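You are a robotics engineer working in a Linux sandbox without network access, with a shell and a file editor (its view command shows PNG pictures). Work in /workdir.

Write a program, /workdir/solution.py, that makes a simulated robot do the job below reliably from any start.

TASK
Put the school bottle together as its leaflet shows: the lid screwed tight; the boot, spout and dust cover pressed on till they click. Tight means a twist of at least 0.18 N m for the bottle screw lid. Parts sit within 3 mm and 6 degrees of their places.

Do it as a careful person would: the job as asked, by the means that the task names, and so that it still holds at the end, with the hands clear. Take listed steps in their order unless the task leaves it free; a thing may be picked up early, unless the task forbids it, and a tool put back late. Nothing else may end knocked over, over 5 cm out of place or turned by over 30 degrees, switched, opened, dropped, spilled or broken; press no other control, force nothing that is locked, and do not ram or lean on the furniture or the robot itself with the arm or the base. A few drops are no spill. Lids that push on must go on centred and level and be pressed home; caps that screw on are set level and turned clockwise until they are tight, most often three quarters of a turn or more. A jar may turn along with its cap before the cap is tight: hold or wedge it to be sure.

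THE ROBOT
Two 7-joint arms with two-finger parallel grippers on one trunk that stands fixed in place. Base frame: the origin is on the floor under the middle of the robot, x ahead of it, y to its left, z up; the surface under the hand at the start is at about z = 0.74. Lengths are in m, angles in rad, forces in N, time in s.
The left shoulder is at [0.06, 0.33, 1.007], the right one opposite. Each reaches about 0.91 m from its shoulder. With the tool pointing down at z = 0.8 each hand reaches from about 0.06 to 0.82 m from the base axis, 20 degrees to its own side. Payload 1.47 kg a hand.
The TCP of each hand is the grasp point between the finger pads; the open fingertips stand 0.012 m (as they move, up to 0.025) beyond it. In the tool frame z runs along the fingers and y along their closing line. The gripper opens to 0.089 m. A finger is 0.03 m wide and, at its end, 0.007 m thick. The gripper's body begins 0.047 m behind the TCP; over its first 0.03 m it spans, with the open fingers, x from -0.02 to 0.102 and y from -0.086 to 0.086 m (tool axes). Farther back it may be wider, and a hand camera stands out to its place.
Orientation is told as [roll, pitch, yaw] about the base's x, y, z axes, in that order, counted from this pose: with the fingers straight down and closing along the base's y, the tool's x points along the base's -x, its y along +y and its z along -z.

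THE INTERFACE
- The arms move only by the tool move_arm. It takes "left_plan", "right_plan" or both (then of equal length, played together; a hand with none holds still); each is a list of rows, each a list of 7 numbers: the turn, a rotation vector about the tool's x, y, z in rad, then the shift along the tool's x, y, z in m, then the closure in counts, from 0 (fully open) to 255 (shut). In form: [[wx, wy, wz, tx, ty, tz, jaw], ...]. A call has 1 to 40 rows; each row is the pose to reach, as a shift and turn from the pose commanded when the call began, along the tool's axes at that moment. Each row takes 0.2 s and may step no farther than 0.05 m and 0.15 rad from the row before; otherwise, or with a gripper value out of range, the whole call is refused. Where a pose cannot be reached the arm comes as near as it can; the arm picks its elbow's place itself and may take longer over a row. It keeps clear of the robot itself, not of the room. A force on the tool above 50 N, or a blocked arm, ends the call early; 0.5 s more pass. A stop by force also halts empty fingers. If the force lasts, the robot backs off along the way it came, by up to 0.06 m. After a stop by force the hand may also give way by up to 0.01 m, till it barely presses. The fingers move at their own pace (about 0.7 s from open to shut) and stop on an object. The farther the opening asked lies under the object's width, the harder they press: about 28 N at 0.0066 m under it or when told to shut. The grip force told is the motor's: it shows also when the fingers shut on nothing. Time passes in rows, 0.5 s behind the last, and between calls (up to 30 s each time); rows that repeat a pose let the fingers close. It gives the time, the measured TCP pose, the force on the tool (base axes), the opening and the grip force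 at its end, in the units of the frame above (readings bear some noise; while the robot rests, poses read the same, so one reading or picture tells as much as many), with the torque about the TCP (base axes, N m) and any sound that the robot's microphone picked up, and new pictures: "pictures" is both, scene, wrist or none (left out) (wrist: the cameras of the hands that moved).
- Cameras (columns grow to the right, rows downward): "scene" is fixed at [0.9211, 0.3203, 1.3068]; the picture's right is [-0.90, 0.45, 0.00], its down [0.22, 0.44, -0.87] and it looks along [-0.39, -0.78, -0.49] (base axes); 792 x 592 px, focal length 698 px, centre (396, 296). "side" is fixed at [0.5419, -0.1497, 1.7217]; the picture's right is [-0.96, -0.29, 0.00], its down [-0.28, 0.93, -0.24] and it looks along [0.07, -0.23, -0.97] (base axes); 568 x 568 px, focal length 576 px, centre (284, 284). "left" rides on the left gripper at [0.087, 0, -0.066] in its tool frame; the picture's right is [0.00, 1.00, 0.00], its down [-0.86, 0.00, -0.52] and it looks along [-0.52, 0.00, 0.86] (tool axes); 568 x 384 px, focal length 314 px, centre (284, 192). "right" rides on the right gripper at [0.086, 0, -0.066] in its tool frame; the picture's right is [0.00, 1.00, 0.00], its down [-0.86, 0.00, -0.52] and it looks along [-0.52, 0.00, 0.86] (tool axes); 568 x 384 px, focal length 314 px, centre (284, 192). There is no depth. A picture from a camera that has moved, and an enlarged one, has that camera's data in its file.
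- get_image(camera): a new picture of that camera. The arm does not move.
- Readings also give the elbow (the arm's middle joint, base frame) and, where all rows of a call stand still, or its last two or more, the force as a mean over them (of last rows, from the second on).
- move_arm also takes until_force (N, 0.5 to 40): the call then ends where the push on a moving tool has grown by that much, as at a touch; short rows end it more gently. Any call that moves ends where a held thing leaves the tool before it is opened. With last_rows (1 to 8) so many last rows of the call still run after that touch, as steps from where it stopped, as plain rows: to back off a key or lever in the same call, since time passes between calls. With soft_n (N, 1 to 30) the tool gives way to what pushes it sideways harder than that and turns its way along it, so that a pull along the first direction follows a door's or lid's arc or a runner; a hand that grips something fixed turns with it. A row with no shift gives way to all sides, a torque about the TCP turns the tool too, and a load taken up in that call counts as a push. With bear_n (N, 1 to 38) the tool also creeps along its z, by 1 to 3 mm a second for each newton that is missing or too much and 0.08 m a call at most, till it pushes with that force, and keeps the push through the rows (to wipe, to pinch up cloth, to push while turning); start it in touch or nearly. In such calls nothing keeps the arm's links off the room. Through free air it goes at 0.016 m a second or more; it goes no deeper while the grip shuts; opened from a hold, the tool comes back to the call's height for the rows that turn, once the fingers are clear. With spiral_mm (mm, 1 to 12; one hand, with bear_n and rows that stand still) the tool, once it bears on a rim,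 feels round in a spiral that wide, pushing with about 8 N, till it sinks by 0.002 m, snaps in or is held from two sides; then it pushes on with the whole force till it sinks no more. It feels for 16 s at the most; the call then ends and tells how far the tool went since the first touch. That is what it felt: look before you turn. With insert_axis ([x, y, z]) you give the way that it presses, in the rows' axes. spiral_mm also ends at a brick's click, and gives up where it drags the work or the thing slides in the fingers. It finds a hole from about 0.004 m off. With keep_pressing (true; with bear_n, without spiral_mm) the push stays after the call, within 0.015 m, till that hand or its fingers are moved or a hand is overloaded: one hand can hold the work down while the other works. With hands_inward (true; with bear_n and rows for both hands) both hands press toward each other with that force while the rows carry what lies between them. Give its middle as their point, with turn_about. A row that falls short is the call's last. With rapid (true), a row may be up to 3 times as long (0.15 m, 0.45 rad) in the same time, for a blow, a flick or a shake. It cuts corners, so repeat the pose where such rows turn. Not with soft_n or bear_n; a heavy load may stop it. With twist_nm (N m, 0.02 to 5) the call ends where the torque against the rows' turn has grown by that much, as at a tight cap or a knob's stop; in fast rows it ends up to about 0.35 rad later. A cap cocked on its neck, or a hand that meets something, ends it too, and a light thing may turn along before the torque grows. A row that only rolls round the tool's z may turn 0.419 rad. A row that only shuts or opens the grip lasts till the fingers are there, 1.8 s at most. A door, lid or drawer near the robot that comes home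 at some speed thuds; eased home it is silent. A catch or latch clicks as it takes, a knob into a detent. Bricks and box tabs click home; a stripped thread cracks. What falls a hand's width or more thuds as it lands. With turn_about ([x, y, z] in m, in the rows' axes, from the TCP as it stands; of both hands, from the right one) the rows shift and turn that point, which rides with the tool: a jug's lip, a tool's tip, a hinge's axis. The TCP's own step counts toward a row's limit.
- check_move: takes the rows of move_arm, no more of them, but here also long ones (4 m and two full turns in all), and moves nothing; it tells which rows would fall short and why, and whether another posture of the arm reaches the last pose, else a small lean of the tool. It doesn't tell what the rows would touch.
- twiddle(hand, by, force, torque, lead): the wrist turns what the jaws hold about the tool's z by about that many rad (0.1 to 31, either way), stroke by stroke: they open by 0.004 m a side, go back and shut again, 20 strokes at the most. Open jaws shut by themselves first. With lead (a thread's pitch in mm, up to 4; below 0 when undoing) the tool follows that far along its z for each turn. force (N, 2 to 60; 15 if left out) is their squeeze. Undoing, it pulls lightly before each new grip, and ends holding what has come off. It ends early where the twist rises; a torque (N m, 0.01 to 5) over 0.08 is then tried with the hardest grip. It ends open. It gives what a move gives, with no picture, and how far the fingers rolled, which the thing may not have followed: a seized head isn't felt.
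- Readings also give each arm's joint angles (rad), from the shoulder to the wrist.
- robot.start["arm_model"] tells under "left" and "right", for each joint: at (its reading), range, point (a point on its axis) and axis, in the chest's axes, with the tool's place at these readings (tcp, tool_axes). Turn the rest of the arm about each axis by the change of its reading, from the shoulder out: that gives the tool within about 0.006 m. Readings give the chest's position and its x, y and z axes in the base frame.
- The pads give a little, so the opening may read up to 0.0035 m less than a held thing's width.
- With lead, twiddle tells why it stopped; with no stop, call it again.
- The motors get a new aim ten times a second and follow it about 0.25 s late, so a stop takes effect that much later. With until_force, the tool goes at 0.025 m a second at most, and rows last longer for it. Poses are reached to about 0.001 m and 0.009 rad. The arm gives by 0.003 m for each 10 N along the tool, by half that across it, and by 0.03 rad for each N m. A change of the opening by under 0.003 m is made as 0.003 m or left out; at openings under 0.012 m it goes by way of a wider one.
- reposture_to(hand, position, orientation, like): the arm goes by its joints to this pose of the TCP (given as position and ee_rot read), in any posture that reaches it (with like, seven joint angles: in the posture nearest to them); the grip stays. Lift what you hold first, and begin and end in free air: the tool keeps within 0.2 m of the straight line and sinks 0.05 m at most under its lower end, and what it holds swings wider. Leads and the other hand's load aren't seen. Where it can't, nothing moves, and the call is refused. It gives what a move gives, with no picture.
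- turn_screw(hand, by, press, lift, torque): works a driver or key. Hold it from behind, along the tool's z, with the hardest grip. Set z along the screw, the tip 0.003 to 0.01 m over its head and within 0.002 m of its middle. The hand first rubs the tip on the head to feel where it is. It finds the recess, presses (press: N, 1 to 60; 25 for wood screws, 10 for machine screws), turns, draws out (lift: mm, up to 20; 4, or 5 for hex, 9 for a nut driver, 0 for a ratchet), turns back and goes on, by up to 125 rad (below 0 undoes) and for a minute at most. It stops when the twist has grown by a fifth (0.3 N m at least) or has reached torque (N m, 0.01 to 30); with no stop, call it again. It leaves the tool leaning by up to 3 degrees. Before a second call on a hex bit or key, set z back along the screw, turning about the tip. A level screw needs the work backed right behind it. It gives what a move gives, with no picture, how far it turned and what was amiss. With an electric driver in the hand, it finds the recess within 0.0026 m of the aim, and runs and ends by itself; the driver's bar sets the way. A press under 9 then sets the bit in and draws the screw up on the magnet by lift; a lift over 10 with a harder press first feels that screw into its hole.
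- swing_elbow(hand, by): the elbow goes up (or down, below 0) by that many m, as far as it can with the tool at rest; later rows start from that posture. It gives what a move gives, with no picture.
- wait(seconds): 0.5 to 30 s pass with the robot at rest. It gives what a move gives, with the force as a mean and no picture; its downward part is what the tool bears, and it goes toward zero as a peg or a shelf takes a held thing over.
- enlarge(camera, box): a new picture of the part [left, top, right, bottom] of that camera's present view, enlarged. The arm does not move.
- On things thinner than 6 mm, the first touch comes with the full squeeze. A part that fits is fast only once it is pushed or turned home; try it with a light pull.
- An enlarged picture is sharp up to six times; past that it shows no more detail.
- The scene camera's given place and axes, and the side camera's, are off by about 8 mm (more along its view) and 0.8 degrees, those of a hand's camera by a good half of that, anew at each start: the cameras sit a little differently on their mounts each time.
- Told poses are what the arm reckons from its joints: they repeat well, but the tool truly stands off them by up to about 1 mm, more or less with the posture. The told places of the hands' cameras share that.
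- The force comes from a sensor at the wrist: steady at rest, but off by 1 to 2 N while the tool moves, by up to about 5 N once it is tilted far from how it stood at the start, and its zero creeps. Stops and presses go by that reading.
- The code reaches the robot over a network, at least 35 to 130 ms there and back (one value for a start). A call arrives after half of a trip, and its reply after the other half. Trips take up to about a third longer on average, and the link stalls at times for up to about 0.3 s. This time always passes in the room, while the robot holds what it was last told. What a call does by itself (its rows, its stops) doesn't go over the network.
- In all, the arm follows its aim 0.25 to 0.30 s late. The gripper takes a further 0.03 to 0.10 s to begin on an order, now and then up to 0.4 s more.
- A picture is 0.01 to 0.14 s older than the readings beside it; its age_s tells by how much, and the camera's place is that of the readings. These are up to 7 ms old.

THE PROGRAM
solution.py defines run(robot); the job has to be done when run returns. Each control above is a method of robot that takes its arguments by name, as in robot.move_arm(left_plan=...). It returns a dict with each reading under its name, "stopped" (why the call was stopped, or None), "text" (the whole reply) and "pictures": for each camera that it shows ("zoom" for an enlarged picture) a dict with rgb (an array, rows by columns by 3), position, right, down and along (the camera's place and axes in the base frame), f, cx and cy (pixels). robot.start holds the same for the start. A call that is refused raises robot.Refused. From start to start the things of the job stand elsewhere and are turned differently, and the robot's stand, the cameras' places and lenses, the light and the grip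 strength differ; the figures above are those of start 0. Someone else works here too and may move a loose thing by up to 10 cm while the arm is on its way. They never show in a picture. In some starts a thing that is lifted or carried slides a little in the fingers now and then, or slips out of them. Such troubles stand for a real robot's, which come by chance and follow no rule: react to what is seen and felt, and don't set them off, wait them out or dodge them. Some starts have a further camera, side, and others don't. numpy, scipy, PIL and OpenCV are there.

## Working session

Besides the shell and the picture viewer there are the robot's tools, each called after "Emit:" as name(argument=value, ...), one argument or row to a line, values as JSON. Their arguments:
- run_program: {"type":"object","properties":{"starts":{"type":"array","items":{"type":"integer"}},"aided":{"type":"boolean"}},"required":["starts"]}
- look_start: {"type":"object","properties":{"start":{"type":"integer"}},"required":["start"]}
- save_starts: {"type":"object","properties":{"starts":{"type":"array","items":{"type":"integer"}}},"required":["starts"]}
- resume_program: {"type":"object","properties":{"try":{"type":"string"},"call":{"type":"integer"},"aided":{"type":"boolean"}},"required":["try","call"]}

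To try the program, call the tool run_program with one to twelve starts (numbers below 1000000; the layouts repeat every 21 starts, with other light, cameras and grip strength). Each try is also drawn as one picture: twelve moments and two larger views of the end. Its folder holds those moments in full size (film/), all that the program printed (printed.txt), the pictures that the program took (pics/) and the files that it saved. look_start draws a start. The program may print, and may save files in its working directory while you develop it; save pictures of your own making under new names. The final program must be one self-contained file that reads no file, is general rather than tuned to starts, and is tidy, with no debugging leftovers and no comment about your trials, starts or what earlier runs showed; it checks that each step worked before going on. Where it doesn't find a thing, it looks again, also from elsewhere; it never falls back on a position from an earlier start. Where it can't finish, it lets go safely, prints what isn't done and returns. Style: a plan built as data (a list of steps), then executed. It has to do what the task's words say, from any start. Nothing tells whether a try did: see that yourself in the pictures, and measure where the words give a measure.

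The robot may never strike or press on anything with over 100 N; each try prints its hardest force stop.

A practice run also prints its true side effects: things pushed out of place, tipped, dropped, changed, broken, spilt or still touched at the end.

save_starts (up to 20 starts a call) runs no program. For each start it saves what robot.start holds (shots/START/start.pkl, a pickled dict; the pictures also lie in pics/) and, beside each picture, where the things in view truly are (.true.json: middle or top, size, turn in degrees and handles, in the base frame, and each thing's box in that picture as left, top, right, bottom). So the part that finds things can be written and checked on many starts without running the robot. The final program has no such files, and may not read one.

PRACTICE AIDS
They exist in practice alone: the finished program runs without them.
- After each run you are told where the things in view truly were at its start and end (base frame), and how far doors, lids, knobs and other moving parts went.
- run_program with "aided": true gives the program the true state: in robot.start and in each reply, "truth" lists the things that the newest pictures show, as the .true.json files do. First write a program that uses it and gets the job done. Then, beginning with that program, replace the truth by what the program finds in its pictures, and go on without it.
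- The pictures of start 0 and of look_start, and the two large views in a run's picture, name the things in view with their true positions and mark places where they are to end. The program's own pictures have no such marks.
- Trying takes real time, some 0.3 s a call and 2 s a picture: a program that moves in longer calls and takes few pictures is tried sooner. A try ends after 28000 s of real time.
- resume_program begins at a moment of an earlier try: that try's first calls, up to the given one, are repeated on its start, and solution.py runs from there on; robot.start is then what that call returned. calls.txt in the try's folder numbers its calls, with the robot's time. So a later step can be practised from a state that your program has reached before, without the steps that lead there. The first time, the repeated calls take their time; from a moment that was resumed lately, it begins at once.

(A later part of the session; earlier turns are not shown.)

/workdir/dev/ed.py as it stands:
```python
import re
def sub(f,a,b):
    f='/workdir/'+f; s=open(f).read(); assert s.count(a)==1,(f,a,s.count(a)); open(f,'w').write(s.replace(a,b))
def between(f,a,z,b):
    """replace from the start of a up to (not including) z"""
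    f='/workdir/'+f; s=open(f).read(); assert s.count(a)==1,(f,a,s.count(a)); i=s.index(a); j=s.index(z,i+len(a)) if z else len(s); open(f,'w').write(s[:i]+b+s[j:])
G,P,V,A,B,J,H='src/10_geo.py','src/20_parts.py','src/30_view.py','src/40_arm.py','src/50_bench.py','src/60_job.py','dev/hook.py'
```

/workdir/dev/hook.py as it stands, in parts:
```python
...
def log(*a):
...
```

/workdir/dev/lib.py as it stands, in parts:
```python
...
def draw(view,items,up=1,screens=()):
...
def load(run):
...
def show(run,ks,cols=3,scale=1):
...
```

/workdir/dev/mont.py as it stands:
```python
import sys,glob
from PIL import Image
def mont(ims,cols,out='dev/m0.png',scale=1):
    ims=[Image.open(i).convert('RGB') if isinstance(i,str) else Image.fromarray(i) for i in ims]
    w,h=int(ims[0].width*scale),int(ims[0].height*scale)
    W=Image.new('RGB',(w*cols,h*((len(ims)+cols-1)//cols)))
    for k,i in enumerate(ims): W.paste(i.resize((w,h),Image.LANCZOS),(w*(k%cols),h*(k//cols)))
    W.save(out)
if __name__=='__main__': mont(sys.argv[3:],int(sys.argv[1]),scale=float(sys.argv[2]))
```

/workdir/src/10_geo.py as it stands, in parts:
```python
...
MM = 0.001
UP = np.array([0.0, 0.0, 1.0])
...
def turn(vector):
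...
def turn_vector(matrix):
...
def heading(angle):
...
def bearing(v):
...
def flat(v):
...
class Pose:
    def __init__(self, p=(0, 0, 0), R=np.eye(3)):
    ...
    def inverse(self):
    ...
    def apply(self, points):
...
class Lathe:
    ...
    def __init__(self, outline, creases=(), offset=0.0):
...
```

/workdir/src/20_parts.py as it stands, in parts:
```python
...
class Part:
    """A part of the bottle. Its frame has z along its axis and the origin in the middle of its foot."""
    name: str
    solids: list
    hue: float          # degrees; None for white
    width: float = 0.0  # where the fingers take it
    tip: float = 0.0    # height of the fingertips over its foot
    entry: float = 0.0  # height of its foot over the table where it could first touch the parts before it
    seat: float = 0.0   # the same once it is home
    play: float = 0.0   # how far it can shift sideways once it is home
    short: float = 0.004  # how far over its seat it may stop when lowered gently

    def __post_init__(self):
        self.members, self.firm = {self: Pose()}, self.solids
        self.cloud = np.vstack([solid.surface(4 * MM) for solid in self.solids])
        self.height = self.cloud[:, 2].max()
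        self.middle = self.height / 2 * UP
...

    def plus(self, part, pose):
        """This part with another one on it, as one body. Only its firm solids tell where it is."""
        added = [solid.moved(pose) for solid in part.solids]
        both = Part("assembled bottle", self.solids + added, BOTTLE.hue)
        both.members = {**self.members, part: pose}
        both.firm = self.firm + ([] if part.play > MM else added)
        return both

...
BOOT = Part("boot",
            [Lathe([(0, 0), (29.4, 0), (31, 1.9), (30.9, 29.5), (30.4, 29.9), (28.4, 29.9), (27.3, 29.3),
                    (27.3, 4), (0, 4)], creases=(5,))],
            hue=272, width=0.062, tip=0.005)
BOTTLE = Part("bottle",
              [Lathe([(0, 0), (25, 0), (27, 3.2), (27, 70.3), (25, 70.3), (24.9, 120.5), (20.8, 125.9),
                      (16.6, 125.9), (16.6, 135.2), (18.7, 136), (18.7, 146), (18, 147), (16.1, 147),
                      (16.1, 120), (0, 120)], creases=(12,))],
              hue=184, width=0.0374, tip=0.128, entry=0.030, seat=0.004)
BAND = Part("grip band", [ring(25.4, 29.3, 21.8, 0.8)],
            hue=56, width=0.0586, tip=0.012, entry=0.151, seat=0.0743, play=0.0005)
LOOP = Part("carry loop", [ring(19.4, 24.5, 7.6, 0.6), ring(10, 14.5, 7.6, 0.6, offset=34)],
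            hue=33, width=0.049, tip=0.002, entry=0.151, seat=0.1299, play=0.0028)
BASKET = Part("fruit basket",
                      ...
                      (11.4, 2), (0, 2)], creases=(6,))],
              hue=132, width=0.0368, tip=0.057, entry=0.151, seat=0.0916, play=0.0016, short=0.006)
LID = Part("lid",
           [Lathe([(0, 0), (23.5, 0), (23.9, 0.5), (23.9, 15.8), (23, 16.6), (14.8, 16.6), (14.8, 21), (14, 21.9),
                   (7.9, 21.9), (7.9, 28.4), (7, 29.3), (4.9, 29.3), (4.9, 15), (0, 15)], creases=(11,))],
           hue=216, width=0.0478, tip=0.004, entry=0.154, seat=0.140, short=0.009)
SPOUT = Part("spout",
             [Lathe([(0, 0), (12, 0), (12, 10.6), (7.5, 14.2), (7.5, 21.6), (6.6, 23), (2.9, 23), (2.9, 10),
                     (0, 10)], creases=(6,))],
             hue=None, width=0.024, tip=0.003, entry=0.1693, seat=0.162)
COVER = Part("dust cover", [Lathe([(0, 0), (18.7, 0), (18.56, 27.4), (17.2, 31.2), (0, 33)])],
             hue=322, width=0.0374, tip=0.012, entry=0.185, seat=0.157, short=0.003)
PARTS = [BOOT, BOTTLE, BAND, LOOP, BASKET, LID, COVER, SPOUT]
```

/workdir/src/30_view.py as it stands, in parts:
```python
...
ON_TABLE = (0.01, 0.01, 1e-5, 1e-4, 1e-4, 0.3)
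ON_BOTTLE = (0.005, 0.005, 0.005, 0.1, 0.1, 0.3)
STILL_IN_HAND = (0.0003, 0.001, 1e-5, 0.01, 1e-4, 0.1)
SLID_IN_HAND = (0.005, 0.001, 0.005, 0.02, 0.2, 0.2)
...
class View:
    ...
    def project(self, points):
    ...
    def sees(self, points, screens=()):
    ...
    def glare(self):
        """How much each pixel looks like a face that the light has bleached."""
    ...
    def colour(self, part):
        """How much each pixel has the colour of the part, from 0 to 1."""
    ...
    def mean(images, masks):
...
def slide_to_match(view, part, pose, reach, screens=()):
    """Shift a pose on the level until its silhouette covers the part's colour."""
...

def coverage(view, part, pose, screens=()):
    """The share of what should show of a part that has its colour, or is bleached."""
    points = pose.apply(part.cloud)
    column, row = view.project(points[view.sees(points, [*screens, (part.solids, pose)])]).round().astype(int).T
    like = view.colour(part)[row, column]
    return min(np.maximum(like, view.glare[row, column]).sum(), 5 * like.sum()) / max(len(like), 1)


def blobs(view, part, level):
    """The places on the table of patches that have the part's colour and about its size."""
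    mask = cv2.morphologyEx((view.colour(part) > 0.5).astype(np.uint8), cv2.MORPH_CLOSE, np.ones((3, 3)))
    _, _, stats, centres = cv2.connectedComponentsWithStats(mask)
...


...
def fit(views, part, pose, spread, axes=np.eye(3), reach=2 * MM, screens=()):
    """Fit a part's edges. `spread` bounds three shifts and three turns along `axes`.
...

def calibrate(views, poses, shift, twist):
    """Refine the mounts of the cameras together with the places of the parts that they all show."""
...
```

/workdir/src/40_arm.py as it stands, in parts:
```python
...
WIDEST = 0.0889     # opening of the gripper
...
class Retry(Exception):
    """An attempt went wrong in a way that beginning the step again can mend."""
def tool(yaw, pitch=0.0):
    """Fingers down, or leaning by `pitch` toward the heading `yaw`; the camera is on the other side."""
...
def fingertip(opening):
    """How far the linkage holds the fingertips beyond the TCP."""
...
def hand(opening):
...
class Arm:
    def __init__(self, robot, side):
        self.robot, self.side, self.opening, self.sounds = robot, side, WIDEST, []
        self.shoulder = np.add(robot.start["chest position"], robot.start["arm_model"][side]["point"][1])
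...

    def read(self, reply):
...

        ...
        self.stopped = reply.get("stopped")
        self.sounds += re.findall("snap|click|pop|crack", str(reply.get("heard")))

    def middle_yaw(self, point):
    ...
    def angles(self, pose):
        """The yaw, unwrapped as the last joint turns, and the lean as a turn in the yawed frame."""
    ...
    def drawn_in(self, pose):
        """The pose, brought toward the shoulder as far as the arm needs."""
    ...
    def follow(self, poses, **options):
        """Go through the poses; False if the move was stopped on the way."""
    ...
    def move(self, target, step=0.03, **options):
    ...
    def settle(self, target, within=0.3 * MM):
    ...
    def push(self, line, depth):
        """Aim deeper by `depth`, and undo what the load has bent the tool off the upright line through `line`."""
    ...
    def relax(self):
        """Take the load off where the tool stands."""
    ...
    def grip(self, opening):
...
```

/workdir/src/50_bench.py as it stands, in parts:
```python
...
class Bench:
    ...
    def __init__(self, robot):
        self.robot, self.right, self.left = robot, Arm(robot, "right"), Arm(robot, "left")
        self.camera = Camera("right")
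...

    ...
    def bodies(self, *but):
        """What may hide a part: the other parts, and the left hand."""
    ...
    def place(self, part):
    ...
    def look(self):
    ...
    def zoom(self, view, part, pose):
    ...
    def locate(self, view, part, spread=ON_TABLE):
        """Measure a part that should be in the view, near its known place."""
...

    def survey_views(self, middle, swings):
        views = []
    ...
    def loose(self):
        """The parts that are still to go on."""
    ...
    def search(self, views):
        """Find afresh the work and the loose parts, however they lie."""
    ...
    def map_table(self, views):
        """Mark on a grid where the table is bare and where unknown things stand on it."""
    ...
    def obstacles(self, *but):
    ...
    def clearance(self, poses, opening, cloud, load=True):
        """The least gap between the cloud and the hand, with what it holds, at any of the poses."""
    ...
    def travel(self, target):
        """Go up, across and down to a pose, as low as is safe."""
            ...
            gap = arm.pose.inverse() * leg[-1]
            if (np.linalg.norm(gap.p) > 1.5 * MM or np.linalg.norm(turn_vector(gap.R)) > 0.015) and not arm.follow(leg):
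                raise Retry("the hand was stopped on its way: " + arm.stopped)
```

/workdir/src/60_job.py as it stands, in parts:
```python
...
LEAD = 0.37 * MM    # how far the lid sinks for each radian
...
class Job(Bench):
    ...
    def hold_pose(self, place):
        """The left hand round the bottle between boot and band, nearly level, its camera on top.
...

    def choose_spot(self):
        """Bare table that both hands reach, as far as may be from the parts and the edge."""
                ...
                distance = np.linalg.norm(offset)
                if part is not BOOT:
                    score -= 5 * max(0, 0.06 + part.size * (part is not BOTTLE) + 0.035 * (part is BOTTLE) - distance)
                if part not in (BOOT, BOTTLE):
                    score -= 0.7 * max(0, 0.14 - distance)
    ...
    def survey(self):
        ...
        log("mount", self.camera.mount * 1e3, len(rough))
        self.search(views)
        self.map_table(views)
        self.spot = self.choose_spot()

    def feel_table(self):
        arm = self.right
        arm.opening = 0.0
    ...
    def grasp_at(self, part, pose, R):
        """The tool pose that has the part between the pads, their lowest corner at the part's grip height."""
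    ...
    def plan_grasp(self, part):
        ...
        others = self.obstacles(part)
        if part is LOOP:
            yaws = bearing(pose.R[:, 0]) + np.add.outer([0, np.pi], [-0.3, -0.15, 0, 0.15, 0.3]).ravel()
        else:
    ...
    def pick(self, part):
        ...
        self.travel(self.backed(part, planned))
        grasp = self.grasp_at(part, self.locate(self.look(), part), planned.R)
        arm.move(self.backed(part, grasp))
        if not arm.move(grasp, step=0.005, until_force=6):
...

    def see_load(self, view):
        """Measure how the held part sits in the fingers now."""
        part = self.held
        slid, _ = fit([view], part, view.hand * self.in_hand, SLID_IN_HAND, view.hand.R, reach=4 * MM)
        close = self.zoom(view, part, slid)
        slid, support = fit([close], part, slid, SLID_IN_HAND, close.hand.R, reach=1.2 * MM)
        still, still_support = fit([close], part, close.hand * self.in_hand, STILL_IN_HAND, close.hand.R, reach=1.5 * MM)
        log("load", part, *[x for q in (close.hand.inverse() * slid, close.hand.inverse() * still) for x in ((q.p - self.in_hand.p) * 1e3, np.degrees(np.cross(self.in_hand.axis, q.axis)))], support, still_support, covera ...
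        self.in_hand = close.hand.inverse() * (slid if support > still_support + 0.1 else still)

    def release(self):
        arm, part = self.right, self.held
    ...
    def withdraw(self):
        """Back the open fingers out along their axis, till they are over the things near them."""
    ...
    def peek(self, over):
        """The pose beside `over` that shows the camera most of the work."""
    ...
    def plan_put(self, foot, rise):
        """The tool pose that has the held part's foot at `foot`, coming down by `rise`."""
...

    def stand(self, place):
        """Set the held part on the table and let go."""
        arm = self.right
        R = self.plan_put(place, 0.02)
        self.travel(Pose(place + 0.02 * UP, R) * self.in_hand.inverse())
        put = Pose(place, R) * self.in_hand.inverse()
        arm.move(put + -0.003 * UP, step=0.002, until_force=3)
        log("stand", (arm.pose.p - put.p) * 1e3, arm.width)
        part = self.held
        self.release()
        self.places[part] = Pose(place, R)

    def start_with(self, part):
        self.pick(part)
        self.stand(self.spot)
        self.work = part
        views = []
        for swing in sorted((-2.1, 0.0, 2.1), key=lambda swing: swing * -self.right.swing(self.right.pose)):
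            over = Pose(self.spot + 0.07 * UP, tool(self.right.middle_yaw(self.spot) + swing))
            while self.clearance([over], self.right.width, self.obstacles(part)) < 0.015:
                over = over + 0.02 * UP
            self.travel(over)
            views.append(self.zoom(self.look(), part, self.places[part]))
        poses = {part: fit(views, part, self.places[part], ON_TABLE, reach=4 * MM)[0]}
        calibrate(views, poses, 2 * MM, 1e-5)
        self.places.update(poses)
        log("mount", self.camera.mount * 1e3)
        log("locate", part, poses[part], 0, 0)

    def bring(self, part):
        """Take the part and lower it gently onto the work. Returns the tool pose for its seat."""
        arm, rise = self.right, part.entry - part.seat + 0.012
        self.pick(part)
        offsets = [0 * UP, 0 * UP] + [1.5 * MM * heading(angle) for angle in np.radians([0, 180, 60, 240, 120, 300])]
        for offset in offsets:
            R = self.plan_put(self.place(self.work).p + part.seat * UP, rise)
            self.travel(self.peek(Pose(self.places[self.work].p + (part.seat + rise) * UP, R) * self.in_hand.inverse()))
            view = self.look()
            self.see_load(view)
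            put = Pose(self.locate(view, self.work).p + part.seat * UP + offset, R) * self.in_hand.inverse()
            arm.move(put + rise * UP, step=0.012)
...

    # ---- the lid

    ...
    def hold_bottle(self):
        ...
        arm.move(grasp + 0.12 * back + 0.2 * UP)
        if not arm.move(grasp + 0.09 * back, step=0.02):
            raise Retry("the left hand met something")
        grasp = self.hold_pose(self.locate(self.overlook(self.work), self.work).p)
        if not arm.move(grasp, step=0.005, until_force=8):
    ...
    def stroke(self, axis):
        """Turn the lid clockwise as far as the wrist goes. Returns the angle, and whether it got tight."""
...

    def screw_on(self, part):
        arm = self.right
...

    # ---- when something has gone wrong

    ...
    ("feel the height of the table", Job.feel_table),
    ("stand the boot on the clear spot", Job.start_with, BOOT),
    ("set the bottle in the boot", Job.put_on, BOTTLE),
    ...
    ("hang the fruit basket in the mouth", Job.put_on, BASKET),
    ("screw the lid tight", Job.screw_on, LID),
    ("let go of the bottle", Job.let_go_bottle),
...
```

View /workdir/runs/025_start3/film.png

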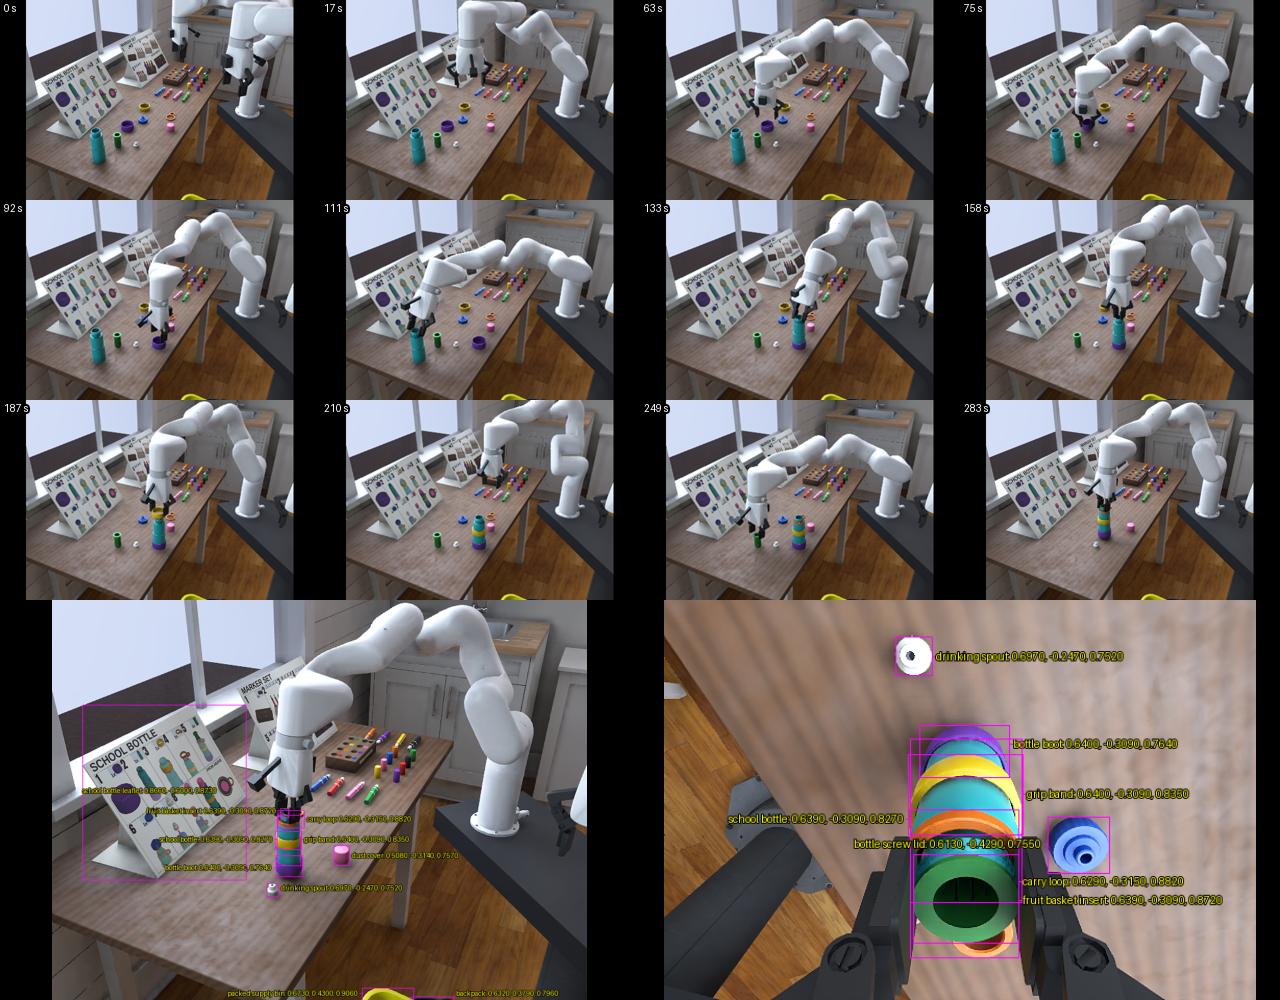

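```bash
cd /workdir; sed -n '56,72p' runs/025_start3/log.txt | cut -c1-200;  sed -n '190,206p' runs/025_start3/calls.txt | tr '\n' ';'; sed -n '/press the spout/,/set the dust/p' runs/025_start1/log.txt | cut -c1-200; cat > dev/t5.py <<'E'
from lib import *
A=load('025_start3'); B=load('025_start2')
mont([draw(v,list(v.places.items())) for v in (A[46],A[48],A[50],A[51],B[88],B[89])],3)
E
python dev/t5.py
```

```text
158/40  load carry loop [-0.65 0.24 0.10] [-0.14 0.04 0.00] [-0.56 0.24 0.00] [-0.09 -0.02 0.00] 0.82 0.81 0.79 0.78
159/41  locate assembled bottle [600.1 -219.1 739.5] 0.75 0.63 T[600 -219 744] tilt 0
164/41  lowered carry loop [-0.18 -0.47 -0.50] [0.20 0.20 1.40] 0.0472
169/43  inspect carry loop [600.3 -219.2 739.5] 0.78 0.71 free [5.3 2.6 -9.8] 17.99 0.29 level [0.77 0.18 -0.00] 0.80 cover 0.59 T[600 -219 869] tilt 0
169/43  == hang the fruit basket in the mouth
169/43  grasp fruit basket 0.40 [-0.00 0.10 0.00] 0.10
175/45  locate fruit basket [772.9 -277.5 739.5] 0.85 0.99 T[773 -277 740] tilt 0
180/47  locate fruit basket [772.9 -277.7 739.5] 0.90 0.99 T[773 -277 740] tilt 0
184/47  closed fruit basket 0.0364 28.00 [0.40 0.00 0.40]
191/49  load fruit basket [-0.31 0.66 0.17] [-0.43 -0.03 -0.04] [-0.13 0.66 0.00] [-0.42 0.00 -0.04] 0.99 0.99 0.76 0.75
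192/50  locate assembled bottle [600.2 -218.8 739.5] 0.79 0.69 T[600 -219 744] tilt 0
195/50  lowered fruit basket [0.1 -0.1 56.3] [0.20 -0.60 0.20] 0.0364
196/50  lowered fruit basket [0.5 0.3 56.0] [0.50 -0.10 -0.40] 0.0364
197/50  lowered fruit basket [0.9 0.3 55.6] [0.50 -0.50 -0.40] 0.0364
204/52  load fruit basket [-0.62 0.12 -0.04] [-0.11 -0.57 -0.00] [-0.14 0.11 -0.00] [-0.12 -0.02 -0.01] 0.98 0.95 0.79 0.78
205/53  locate assembled bottle [584.5 -232.7 739.5] 0.0110 0.0758 T[561 -242 760] tilt 0
205/53  RETRY the assembled bottle is not where it was
190 261.3 s get_image;191 261.4 s enlarge;192 262.1 s enlarge;193 264.3 s move_arm;194 265.3 s move_arm;195 267.2 s move_arm;196 268.4 s move_arm;197 269.9 s move_arm;198 271.3 s move_arm;199 272.4 s move_arm;200 273.4 s move_arm;201 274.2 s move_arm;202 275.2 s move_arm;203 275.3 s get_image;204 275.4 s enlarge;205 276.0 s enlarge;206 278.8 s move_arm;320/72  == press the spout home
323/74  locate assembled bottle [389.1 -421.3 739.6] 0.62 0.71 T[389 -421 744] tilt 0
329/74  press [0.75 -0.45 2.20] [-4.9 1.0 2.0] [-0.8 0.7 6.4]
330/74  press [0.35 -0.05 2.00] [-5.7 -2.9 2.0] [-0.6 0.4 9.6]
331/74  press [0.65 -0.15 1.90] [-2.36 -1.56 2.00] [-2.2 0.9 13.5]
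332/74  press [0.55 -0.15 1.80] [-1.4 -6.9 -5.0] [-1.6 0.5 18.3]
333/74  press [0.95 -0.35 1.70] [2.94 -0.61 -3.00] [-2.2 1.1 22.5]
334/74     ! heard: snap, pop
334/74  press [0.35 0.25 0.60] [-2.57 -2.53 -2.00] [-1.0 1.0 23.6]
335/74     ! heard: snap
336/74  == set the dust cover over the spout
```

View /workdir/dev/m0.png

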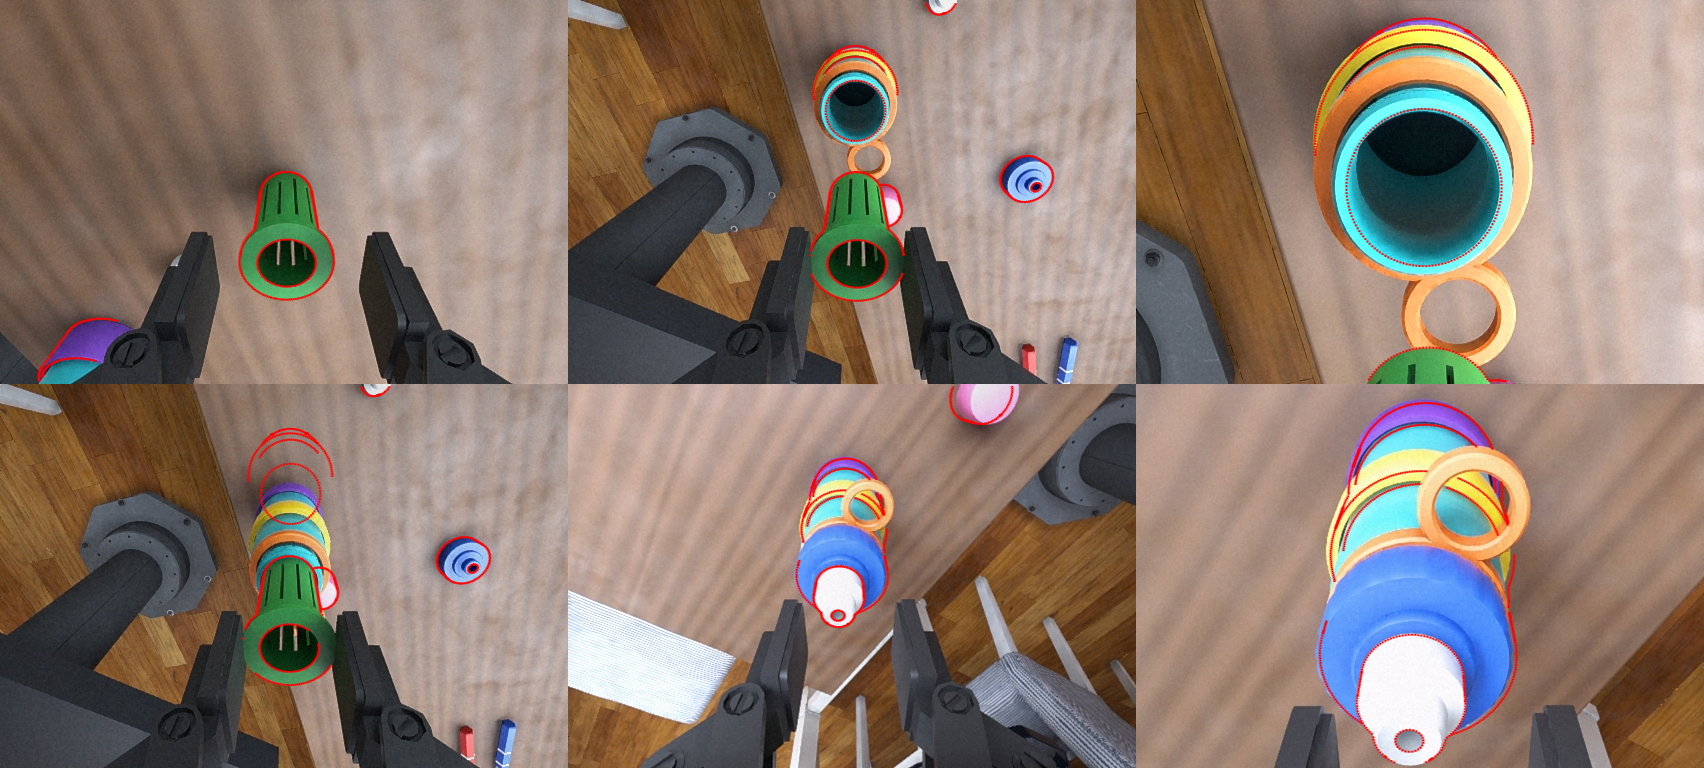

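```bash
cd /workdir; grep -E 'locate ass|inspect|locate boot|mount' runs/025_start2/log.txt | cut -c1-190; cat > solution.py <<'E'
import numpy as np
from scipy.spatial.transform import Rotation as Rot
def run(robot):
    j=255*(1-.0248/.0889)
    R=Rot.from_euler('xyz',robot.start['right_ee_rot']).as_matrix()@np.diag([-1,1,-1.])
    d=R.T@[0,0,-1]
    for k in range(40):
        r=robot.move_arm(right_plan=[[0,0,0,*(d*.0012),j],[0,0,0,*(d*.0025),j],[0,0,0,*(d*.0025),j]])
        print(k,r['right_position'],r['right_wrist_force'],r['stopped'] or '',r.get('heard') or '')
        if r['right_wrist_force'][2]>26 or k>13: break
E
```

```text
 15/4   mount [1.8 7.2 -9.8 0.0 -2.4 6.3] 8
 26/6   locate boot [611.3 -411.1 739.4] 0.89 0.73 T[612 -411 740] tilt 0
 31/8   locate boot [612.1 -409.8 739.4] 0.88 0.53 T[612 -411 740] tilt 0
 61/14  mount [4.5 5.3 -9.6 0.0 -2.4 6.3]
 61/14  locate boot [598.0 -192.4 739.4] 0 0 T[682 -237 740] tilt 0
 80/21  locate boot [595.8 -211.8 739.4] 0.0000 0.0004 T[682 -237 740] tilt 0
125/32  locate boot [685.0 -236.9 739.4] 0.89 0.80 T[682 -237 740] tilt 0
138/34  inspect bottle [686.6 -239.1 739.4] 0.87 0.73 free [-0.01 -0.08 1.04] 0.0109 0.92 level [-0.17 -0.79 0.00] 0.81 cover 0.95 T[684 -239 745] tilt 0
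142/36  locate assembled bottle [686.7 -239.0 739.4] 0.87 0.73 T[684 -239 745] tilt 0
175/43  locate assembled bottle [686.6 -239.3 739.4] 0.76 0.72 T[684 -239 744] tilt 0
187/45  inspect grip band [686.7 -239.6 739.4] 0.87 0.73 free [0.62 -0.20 -0.05] 1.61 0.91 level [0.46 -0.51 0.00] 0.82 cover 0.79 T[685 -239 814] tilt 0
210/52  locate assembled bottle [686.5 -241.3 739.4] 0.70 0.65 T[684 -239 744] tilt 0
224/54  inspect carry loop [686.6 -241.1 739.4] 0.81 0.72 free [-2.1 -1.2 -3.3] 1.87 0.69 level [0.52 0.10 -0.00] 0.75 cover 0.60 T[684 -240 869] tilt 0
247/61  locate assembled bottle [683.8 -243.6 739.4] 0.71 0.78 T[684 -239 744] tilt 0
259/63  inspect fruit basket [683.7 -243.6 739.4] 0.76 0.86 free [-0.17 -0.29 -0.25] 0.55 0.98 level [-0.42 -0.02 -0.00] 0.96 cover 0.78 T[684 -240 831] tilt 0
269/65  locate assembled bottle [684.4 -243.6 739.4] 0.81 0.86 T[684 -239 744] tilt 0
297/72  locate assembled bottle [683.4 -237.9 739.4] 0.60 0.69 T[683 -240 744] tilt 0
329/72     ! stopped in row 13 (right hand): the torque grew by the amount asked; the commanded pose is now the measured one
339/74  inspect lid [686.2 -242.7 739.4] 0.67 0.64 free [0.31 0.79 0.18] 0.0822 0.98 level [0.21 0.76 0.00] 0.98 cover 0.86 T[685 -239 880] tilt 1
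365/81  locate assembled bottle [679.0 -240.6 739.4] 0.77 0.77 T[683 -239 744] tilt 0
380/84  locate assembled bottle [678.9 -240.5 739.4] 0.73 0.49 T[683 -239 744] tilt 0
394/87  locate assembled bottle [678.7 -240.1 739.4] 0.76 0.71 T[683 -239 744] tilt 0
407/89  inspect spout [679.7 -241.5 739.4] 0.73 0.75 free [0.11 0.83 1.95] 0.60 1.00 level [0.54 2.49 0.00] 0.81 cover 0.96 T[684 -239 903] tilt 0
```

Emit:
resume_program(
  try="025_start3",
  call=197,
)

```text
start 3: the program ran to its end; ended at 288 s after 15 calls; force stops 0; side effects: kid basket is still touched; picture: runs/026_start3/film.png
truly, at the start (base frame, m): bottle boot middle [0.701, -0.393, 0.755], turned -102.0 degrees; grip band middle [0.569, -0.544, 0.751], turned -15.0 degrees; carry loop middle [0.463, -0.422, 0.744], turned -127.0 degrees; fruit basket insert middle [0.773, -0.277, 0.771], turned -55.0 degrees; school bottle middle [0.864, -0.217, 0.813], turned -163.0 degrees; bottle screw lid middle [0.613, -0.429, 0.755], turned -139.0 degrees; drinking spout middle [0.697, -0.247, 0.752], turned -122.0 degrees; dust cover middle [0.508, -0.314, 0.757], turned -152.0 degrees; green felt marker middle [0.302, -0.588, 0.748], turned -41.0 degrees; pink felt marker middle [0.338, -0.624, 0.748], turned -48.0 degrees; red felt marker middle [0.382, -0.669, 0.748], turned -43.0 degrees; blue felt marker middle [0.419, -0.705, 0.748], turned -49.0 degrees; yellow marker cap middle [0.238, -0.692, 0.759], turned -45.0 degrees; purple marker cap middle [0.194, -0.648, 0.759], turned -45.0 degrees; pink marker cap middle [0.198, -0.731, 0.759], turned -45.0 degrees; red marker cap middle [0.154, -0.687, 0.759], turned -45.0 degrees
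truly, at the end (base frame, m): bottle boot middle [0.6, -0.219, 0.755], turned -87.0 degrees; grip band middle [0.601, -0.218, 0.825], turned 22.0 degrees; carry loop middle [0.592, -0.227, 0.873], turned -133.0 degrees; fruit basket insert middle [0.6, -0.219, 0.881], turned -50.0 degrees; school bottle middle [0.6, -0.219, 0.818], turned -157.0 degrees; bottle screw lid middle [0.613, -0.429, 0.755], turned -139.0 degrees; drinking spout middle [0.697, -0.247, 0.752], turned -122.0 degrees; dust cover middle [0.508, -0.314, 0.757], turned -152.0 degrees; packed supply bin middle [0.673, 0.43, 0.906], turned -51.0 degrees; backpack middle [0.632, 0.379, 0.796], turned 135.0 degrees
0 [0.5999, -0.2187, 0.969] [0.9, -0.8, 2.9]  
1 [0.5997, -0.2188, 0.9689] [0.8, -0.6, 6.2]  
2 [0.6001, -0.2184, 0.9672] [0.3, -0.3, 8.4]  
3 [0.6004, -0.2183, 0.9651] [0.1, -0.2, 8.3]  
4 [0.6004, -0.2185, 0.9621] [0.3, -0.3, 8.6]  
5 [0.6005, -0.2184, 0.9599] [-0.3, 0.1, 8.5]  
6 [0.6004, -0.2186, 0.9577] [0.0, 0.1, 8.3]  
7 [0.6008, -0.2186, 0.9544] [0.0, -0.6, 8.6]  
8 [0.6006, -0.2188, 0.9529] [0.2, -0.6, 8.7]  
9 [0.6008, -0.2187, 0.9499] [0.0, -0.5, 8.6]  
10 [0.601, -0.2184, 0.9474] [-0.3, -0.5, 8.5]  
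11 [0.6011, -0.2181, 0.9448] [-0.7, -1.1, 8.9]  
12 [0.5997, -0.2191, 0.9364] [0.4, -0.3, 0.1]  
13 [0.5997, -0.2191, 0.9345] [0.2, -0.2, 0.1]  
14 [0.6001, -0.2188, 0.9317] [0.2, 0.0, 0.2]
```

```bash
cd /workdir; cat > solution.py <<'E'
import numpy as np
from scipy.spatial.transform import Rotation as Rot
def run(robot):
    p0=np.array(robot.start['right_position']); r=robot.start
    def step(dz,tag):
        nonlocal r
        R=Rot.from_euler('xyz',r['right_ee_rot']).as_matrix()@np.diag([-1,1,-1.])
        d=R.T@np.r_[(p0-r['right_position'])[:2],-dz]
        r=robot.move_arm(right_plan=[[0,0,0,*(d*.5),255],[0,0,0,*d,255],[0,0,0,*d,255]])
        print(tag,'%.1f'%(r['right_position'][2]*1e3),r['right_wrist_force'],r['stopped'] or '',r.get('heard') or '')
    for k in range(3): step(.004,'a')
    for k in range(22):
        step(.0025,'dn')
        if r['right_wrist_force'][2]>40: break
    for k in range(22):
        step(-.005,'up')
        if r['right_wrist_force'][2]<1: break
E
```

```text
(no output)
```

Emit:
resume_program(
  try="025_start1",
  call=336,
)

```text
start 1: the program ran to its end; ended at 540 s after 18 calls; force stops 0; side effects: none; picture: runs/027_start1/film.png
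truly, at the start (base frame, m): bottle boot middle [0.612, -0.397, 0.755], turned -155.0 degrees; grip band middle [0.633, -0.585, 0.751], turned -23.0 degrees; carry loop middle [0.499, -0.345, 0.744], turned -120.0 degrees; fruit basket insert middle [0.724, -0.258, 0.771], turned -24.0 degrees; school bottle middle [0.755, -0.161, 0.813], turned -118.0 degrees; bottle screw lid middle [0.501, -0.486, 0.755], turned -133.0 degrees; drinking spout middle [0.556, -0.273, 0.752], turned -118.0 degrees; dust cover middle [0.684, -0.346, 0.757], turned -113.0 degrees; green felt marker middle [0.302, -0.588, 0.748], turned -41.0 degrees; pink felt marker middle [0.338, -0.624, 0.748], turned -48.0 degrees; red felt marker middle [0.383, -0.668, 0.748], turned -43.0 degrees; blue felt marker middle [0.419, -0.705, 0.748], turned -49.0 degrees; marker box middle [0.643, 0.388, 0.923], turned -51.0 degrees; yellow marker cap middle [0.238, -0.691, 0.759], turned -45.0 degrees; purple marker cap middle [0.194, -0.648, 0.759], turned -45.0 degrees
truly, at the end (base frame, m): bottle boot middle [0.39, -0.422, 0.755], turned -164.0 degrees; grip band middle [0.391, -0.423, 0.825], turned -15.0 degrees; carry loop middle [0.38, -0.427, 0.873], turned -154.0 degrees; fruit basket insert middle [0.39, -0.422, 0.862], turned -38.0 degrees; school bottle middle [0.39, -0.422, 0.817], turned -148.0 degrees; bottle screw lid middle [0.39, -0.422, 0.895], turned -38.0 degrees; drinking spout middle [0.39, -0.422, 0.914], turned -143.0 degrees; dust cover middle [0.684, -0.346, 0.757], turned -113.0 degrees; green felt marker middle [0.302, -0.588, 0.748], turned -41.0 degrees; pink felt marker middle [0.338, -0.624, 0.748], turned -48.0 degrees; red felt marker middle [0.383,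 -0.668, 0.748], turned -43.0 degrees; blue felt marker middle [0.419, -0.705, 0.748], turned -49.0 degrees; purple marker cap middle [0.194, -0.648, 0.759], turned -45.0 degrees; yellow marker cap middle [0.238, -0.691, 0.759], turned -45.0 degrees; pencil pouch middle [0.683, 0.435, 0.937], turned -51.0 degrees; red marker cap middle [0.154, -0.687, 0.759], turned -45.0 degrees
a 959.8 [0.3, -0.3, 0.6]  
a 955.3 [0.7, -0.2, 0.2]  
a 952.3 [0.2, -0.7, 0.0]  
dn 949.6 [-0.5, -0.3, 3.1]  
dn 949.6 [-0.5, 0.6, 6.5]  
dn 949.7 [-1.8, 1.1, 11.8]  
dn 949.6 [-2.0, 1.7, 15.4]  
dn 949.5 [-2.8, 2.2, 21.5]  
dn 949.4 [-3.7, 1.8, 24.7]  
dn 949.4 [-3.6, 2.6, 27.3]  
dn 949.3 [-3.8, 3.4, 33.0]  
dn 949.2 [-4.8, 3.5, 36.8]  
dn 949.2 [-5.2, 4.8, 42.1]  
up 949.2 [-0.1, 2.3, 31.8]  
up 949.4 [3.1, 1.2, 22.1]  
up 950.1 [2.9, -0.2, 13.7]  
up 950.0 [1.8, -0.3, 6.4]  
up 951.7 [0.3, -0.3, 0.0]
```

```bash
cd /workdir/dev; python - <<'E'
from ed import *
# parts
between(P,'''    short: float''','''    def __post_init__''','''    short: float = 0.0  # how far over its seat it rests till it is pressed or screwed
    rim: float = 0.0    # the opening at which the fingertips can push on its top

''')
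sub(P,'''        both = Part("assembled bottle", self.solids + added, BOTTLE.hue)
        both.members = {**self.members, part: pose}
''','''        both = Part("assembled bottle", self.solids + added, BOTTLE.hue, width=0.0498, tip=0.112)
        both.members, both.under = {**self.members, part: pose}, self
''')
sub(P,'entry=0.030, seat=0.004','entry=0.030, seat=0.004, short=0.0012, rim=0.027')
sub(P,'play=0.0005','play=0.0005, rim=0.052')
sub(P,'play=0.0028','play=0.0028, rim=0.04')
sub(P,'play=0.0016, short=0.006','play=0.0016, rim=0.02')
sub(P,'short=0.009','short=0.006')
sub(P,'entry=0.1693, seat=0.162','entry=0.1693, seat=0.162, short=0.0016')
sub(P,'short=0.003','short=0.001')
# view
sub(V,'''def calibrate(views''','''def fit_either(view, part, pose, narrow, wide, axes=np.eye(3), start=None, screens=()):
    """The narrow fit, unless the picture bears out the wide one clearly better."""
    first = fit([view], part, pose, narrow, axes, 1.5 * MM + part.play, screens)
    second = fit([view], part, start or pose, wide, axes, 1.5 * MM, screens)
    log("  either", *[x for q, s in (first, second) for x in ((q.p - pose.p) @ axes * 1e3, np.degrees(np.cross(pose.axis, q.axis)) @ axes, s)])
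    return second if second[1] > first[1] + 0.1 else first


def calibrate(views''')
between(V,'def coverage','def blobs','''def coverage(view, part, pose, screens=()):
    """The share of what should show of a part that has its colour; None if too little should show."""
    points = pose.apply(part.cloud)
    column, row = view.project(points[view.sees(points, [*screens, (part.solids, pose)])]).round().astype(int).T
    if len(row) < 0.06 * len(points):
        return None
    like = view.colour(part)[row, column]
    return min(np.maximum(like, view.glare[row, column]).mean(), 5 * like.mean())


''')
# bench
sub(B,'''            if (np.linalg.norm(gap.p) > 1.5 * MM or np.linalg.norm(turn_vector(gap.R)) > 0.015) and not arm.follow(leg):
                raise Retry("the hand was stopped on its way: " + arm.stopped)
''','''            guard = {"until_force": 10} if leg[-1].p[2] < arm.pose.p[2] - 0.004 else {}
            if np.linalg.norm(gap.p) > 1.5 * MM or np.linalg.norm(turn_vector(gap.R)) > 0.015:
                if not arm.follow(leg, **guard):
                    raise Retry("the hand met something on its way")
''')
sub(B,'''    def survey_views''','''    def check_places(self, view):
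        """Make sure that the loose parts in the view are still where they were."""
        for part in self.loose():
            if part in self.places:
                share = coverage(view, part, self.places[part], self.bodies(part))
                log("  seen", part, share) if share is not None and share < 0.4 else None
                if share is not None and share < 0.1:
                    raise Retry(f"the {part.name} is not where it was")
        return view

    def survey_views''')
between(J,'    def see_load','    def release','''    def see_load(self, view):
        """Measure how the held part sits in the fingers now."""
        part = self.held
        slid, _ = fit([view], part, view.hand * self.in_hand, SLID_IN_HAND, view.hand.R, reach=4 * MM)
        close = self.zoom(view, part, slid)
        pose, support = fit_either(close, part, close.hand * self.in_hand, STILL_IN_HAND, SLID_IN_HAND, close.hand.R, slid)
        log("load", part, support, coverage(view, part, pose))
        self.in_hand = close.hand.inverse() * pose

''')
sub(J,'self.locate(self.look(), part), planned.R)\n        arm.move(self.backed','self.locate(self.check_places(self.look()), part), planned.R)\n        arm.move(self.backed')
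sub(J,'''        if part is LOOP:
            yaws = bearing(pose.R[:, 0]) +''','''        if LOOP in part.members:
            yaws = bearing(pose.R @ part.members[LOOP].R[:, 0]) +''')
between(J,'    def stand(self','    # ---- the lid','''    def stand(self, place):
        """Set the held part on the table and let go."""
        arm, part = self.right, self.held
        R = self.plan_put(place, 0.02)
        self.travel(Pose(place + 0.02 * UP, R) * self.in_hand.inverse())
        put = Pose(place, R) * self.in_hand.inverse()
        arm.move(put + -0.003 * UP, step=0.002, until_force=3)
        log("stand", (arm.pose.p - put.p) * 1e3, arm.width)
        self.release()
        self.places[part] = Pose(place, R)

    def take_to_spot(self, part):
        if np.linalg.norm(self.place(part).p - self.spot) > 0.015:
            self.spot = self.choose_spot(part)
            self.pick(part)
            self.stand(self.spot)
        self.work = part

    def calibrate_on_boot(self):
        """Look at the boot from three sides: it stands in one place only if the camera's mount is right."""
        arm, views, before = self.right, [], self.camera.mount
        for swing in np.array([2.1, 0.0, -2.1]) * (1 if arm.swing(arm.pose) > 0 else -1):
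            over = Pose(self.place(BOOT).p + 0.07 * UP, tool(arm.middle_yaw(self.spot) + swing))
            while self.clearance([over], arm.width, self.obstacles(BOOT)) < 0.015:
                over = over + 0.02 * UP
            self.travel(over)
            view = self.look()
            self.places[BOOT], score = slide_to_match(view, BOOT, self.places[BOOT], 0.015, self.bodies(BOOT))
            if score < 0.4:
                raise Retry("the boot is not where it was")
            views.append(self.zoom(view, BOOT, self.places[BOOT]))
        poses = {BOOT: fit(views, BOOT, self.places[BOOT], ON_TABLE, reach=4 * MM)[0]}
        calibrate(views, poses, 3 * MM, 1e-5)
        supports = [fit([view], BOOT, poses[BOOT], [1e-5] * 6, reach=MM)[1] for view in views]
        log("mount", self.camera.mount * 1e3, np.array(supports))
        log("locate", BOOT, poses[BOOT], 0, 0)
        if min(supports) < 0.4:
            self.camera.mount = before
            raise Retry("the views of the boot do not agree")
        self.places.update(poses)

    def lower(self, put):
        """Lower the held part toward its seat, pushing if it fits tightly. Returns how far short it is."""
        arm, part = self.right, self.held
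        arm.move(put + -MM * UP, step=0.002, until_force=3)
        log("lowered", part, (arm.pose.p - put.p) * 1e3, arm.force, arm.width)
        for _ in range(60):
            if arm.pose.p[2] - put.p[2] < part.short + 0.002 or arm.force[2] > (0.55 * arm.squeeze):
                break
            arm.push(put, 2.5 * MM)
            log("  pushed", (arm.pose.p - put.p) * 1e3, arm.force)
        arm.relax()
        return arm.pose.p[2] - put.p[2]

    def bring(self, part):
        """Take the part and leave it on the work, trying a little to each side if it does not enter."""
        arm, rise = self.right, part.entry - part.seat + 0.012
        self.pick(part)
        offsets = [0 * UP, 0 * UP] + [1.5 * MM * heading(angle) for angle in np.radians([0, 180, 60, 240, 120, 300])]
        for offset in offsets:
            R = self.plan_put(self.place(self.work).p + part.seat * UP, rise)
            self.travel(self.peek(Pose(self.places[self.work].p + (part.seat + rise) * UP, R) * self.in_hand.inverse()))
            view = self.look()
            self.see_load(view)
            put = Pose(self.locate(view, self.work).p + part.seat * UP + offset, R) * self.in_hand.inverse()
            arm.move(put + rise * UP, step=0.012, until_force=8)
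            arm.settle(put + (rise - 0.007) * UP)
            short = self.lower(put)
            if short < (0.003 if part is COVER else part.entry - part.seat - 0.0025):
                return self.release()
            arm.move(put + rise * UP, step=0.004)
        raise Retry(f"the {part.name} does not go on")

    def overlook(self, height):
        """Look down on the work from just over the given height."""
        arm, foot = self.right, self.place(self.work).p
        yaw = arm.middle_yaw(foot) + np.clip(arm.swing(arm.pose), -2.5, 2.5)
        self.travel(arm.drawn_in(Pose(foot + (height + 0.035) * UP, tool(yaw))))
        return self.look()

    def inspect(self, part, short, within):
        """Whether the part sits on the work about `short` over its seat. If so it counts to the work from now on."""
        under = self.work.under if part in self.work.members else self.work
        foot = self.place(self.work)
        spin = bearing(foot.R.T @ self.places[part].R[:, 0]) if part in self.places else 0.0
        seat = Pose((part.seat + short) * UP, turn(spin * UP))
        both = under.plus(part, seat)
        view, screens = self.overlook(both.height), self.bodies(self.work, part)
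        foot, score = slide_to_match(view, both, foot, 0.012, screens)
        foot, _ = fit([view], both, foot, ON_TABLE, reach=3 * MM, screens=screens)
        close = self.zoom(view, both, foot)
        foot, support = fit([close], both, foot, ON_TABLE, reach=1.2 * MM, screens=screens)
        screens.append((under.solids, foot))
        pose, part_support = fit_either(close, part, foot * seat, ON_TABLE, ON_BOTTLE, screens=screens)
        share, off = coverage(view, part, pose, screens) or 0, foot.inverse() * pose + -seat.p
        log("inspect", part, foot, score, support, "off", off.p * 1e3, np.degrees(pose.lean), part_support, share)
        if (part_support < 0.4 or share < 0.3 or pose.lean > 0.08 or abs(off.p[2]) > within
                or np.linalg.norm(flat(off.p)) > part.play + 2 * MM):
            return False
        self.places = {other: place for other, place in self.places.items() if other not in (self.work, part)}
        self.work = under.plus(part, Pose(off.p + seat.p, turn(bearing(off.R[:, 0]) * UP)))
        self.places[self.work] = foot
        return True

    def push_down(self, part, done):
        """Push on the part's top with the fingertips, harder step by step, till `done` says so."""
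        arm, top = self.right, part.seat + part.height
        highest = max(self.work.height, top if part in self.work.members else part.entry + part.height)
        foot = self.locate(self.overlook(highest), self.work).p
        arm.grip(part.rim)
        home = Pose(foot + (top + fingertip(part.rim)) * UP, tool(arm.angles(arm.pose)[0]))
        arm.settle(home + (highest - top + 0.006) * UP)
        if not arm.move(home + -0.003 * UP, step=0.0015, until_force=3):
            for _ in range(60):
                arm.push(home, 2.5 * MM)
                log("  press", (arm.pose.p - home.p) * 1e3, arm.force)
                if done(arm.pose.p[2] - home.p[2]) or arm.stopped or arm.force[2] > 40:
                    break
            arm.relax()
        arm.move(home + (highest - top + 0.012) * UP, step=0.005)

    def perched(self, part):
        """Whether the part is on the work already, home or not."""
        if part in self.places and np.linalg.norm(flat(self.places[part].p - self.place(self.work).p)) > 0.02:
            return False
        view, foot = self.overlook(max(self.work.height, part.entry + part.height)), self.places[self.work]
        shares = [coverage(view, part, foot + height * UP, self.bodies(part)) or 0
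                  for height in np.arange(part.seat, part.entry + 0.004, 0.002)]
        log("perched", part, np.array(shares))
        return max(shares) > 0.45

    def put_on(self, part):
        if not self.perched(part):
            self.sounds.clear()
            self.bring(part)
        if not self.inspect(part, part.short, 0.0025):
            if not self.perched(part):
                raise Retry(f"the {part.name} has come off")
            self.push_down(part, lambda short: short < part.short + 0.002 and self.right.force[2] > 10)
            if not self.inspect(part, part.short, 0.0025):
                raise Retry(f"the {part.name} is not in its place")

    def press(self, part):
        """Press till the part clicks, and a little more; after a doubtful sound, as hard as is safe."""
        heard = []

        def done(_):
            heard.append(self.sounds == ["snap"])
            return heard[-3:] == [True] * 3

        self.push_down(part, done)
        if self.sounds[-1:] != ["snap"]:
            raise Retry(f"the {part.name} did not click home")
        if not self.inspect(part, 0.0, 0.0015):
            raise Retry(f"the {part.name} is not in its place")

''')
between(J,'    def screw_on','    # ---- when something','''    def grip_lid(self, axis, height, swing):
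        arm = self.right
        grasp = self.grasp_at(LID, Pose(axis + height * UP), tool(arm.middle_yaw(axis) + swing))
        if not arm.move(grasp, step=0.004, **({"until_force": 6} if arm.pose.p[2] > grasp.p[2] + 0.004 else {})):
            raise Retry("the hand met something on its way to the lid")
        arm.settle(grasp)
        arm.grip(LID.width - 0.012)
        if abs(arm.width - LID.width) > 0.003:
            raise Retry("the lid is not between the fingers")
        return grasp

    def screw_tight(self):
        arm = self.right
        self.hold_bottle()
        foot = self.place(self.work).p
        arm.opening = LID.width + 0.012
        self.travel(Pose(foot + (self.work.height + 0.035) * UP, tool(arm.middle_yaw(foot) + 2.6)))
        axis, height, turned = self.locate(self.look(), self.work).p, self.work.members[LID].p[2], 0.0
        while True:
            grasp = self.grip_lid(axis, max(height - LEAD * turned, LID.seat), 2.6)
            for _ in range(6):
                if arm.force[2] < 7 and turned == 0:
                    arm.push(grasp, 2 * MM)
            angle, tight = self.stroke(axis)
            turned += angle
            arm.relax()
            arm.grip(LID.width + 0.012)
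            if tight or turned > 24 or angle < 1:
                break
        log("screwed", turned, tight)
        self.withdraw()
        if not tight:
            raise Retry("the lid does not get tight")
        if not self.inspect(LID, 0.0, 0.0015):
            raise Retry("the lid is tight before it is down")

''')
sub(J,'self.hold_pose(self.locate(self.overlook(self.work), self.work).p)','self.hold_pose(self.locate(self.overlook(self.work.height), self.work).p)')
sub(J,'if not arm.move(grasp + 0.09 * back, step=0.02):','if not arm.move(grasp + 0.09 * back, until_force=12):')
sub(J,'    def choose_spot(self):','    def choose_spot(self, work):')
sub(J,'self.spot = self.choose_spot()','self.spot = self.choose_spot(BOOT)')
sub(J,'''                if part is not BOOT:
                    score''','''                if part is not work:
                    score''')
sub(J,'if part not in (BOOT, BOTTLE):','if part not in (work, BOTTLE):')
sub(J,'''        self.search(views)
        self.map_table(views)

''','''        self.search(views)
        self.map_table(views)
        if self.work and SPOUT not in self.work.members:
            self.take_to_spot(self.work)

''')
sub(J,'''("stand the boot on the clear spot", Job.start_with, BOOT),''','''("stand the boot on the clear spot", Job.take_to_spot, BOOT),
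    ("check the camera against the boot", Job.calibrate_on_boot),''')
sub(J,'''    ("screw the lid tight", Job.screw_on, LID),''','''    ("set the lid on the neck", Job.put_on, LID),
    ("hold the bottle and screw the lid tight", Job.screw_tight),''')
sub(A,'def __init__(self, robot, side):','def __init__(self, robot, side, sounds):')
sub(A,'robot, side, WIDEST, []','robot, side, WIDEST, sounds')
sub(A,'"snap|click|pop|crack"','"snap|pop"')
sub(B,'''        self.robot, self.right, self.left = robot, Arm(robot, "right"), Arm(robot, "left")''','''        self.robot, self.sounds = robot, []
        self.right, self.left = Arm(robot, "right", self.sounds), Arm(robot, "left", self.sounds)''')
E
cd ..; dev/build.sh; cat > dev/sm.sh <<'E'
#!/bin/bash
# sm.sh RUN : the odd lines of each log
for d in /workdir/runs/$1*; do echo "## $d $(tail -n1 $d/log.txt)"; grep -E "RETRY|Traceback|File|!|mount|spot \[|screwed|perched|  seen${2:+|$2}" $d/log.txt | grep -vE 'heard: snap$|torque grew' | cut -c1-${3:-210}; done
E
chmod +x dev/sm.sh
```

```text
 1470 72405 solution.py
```

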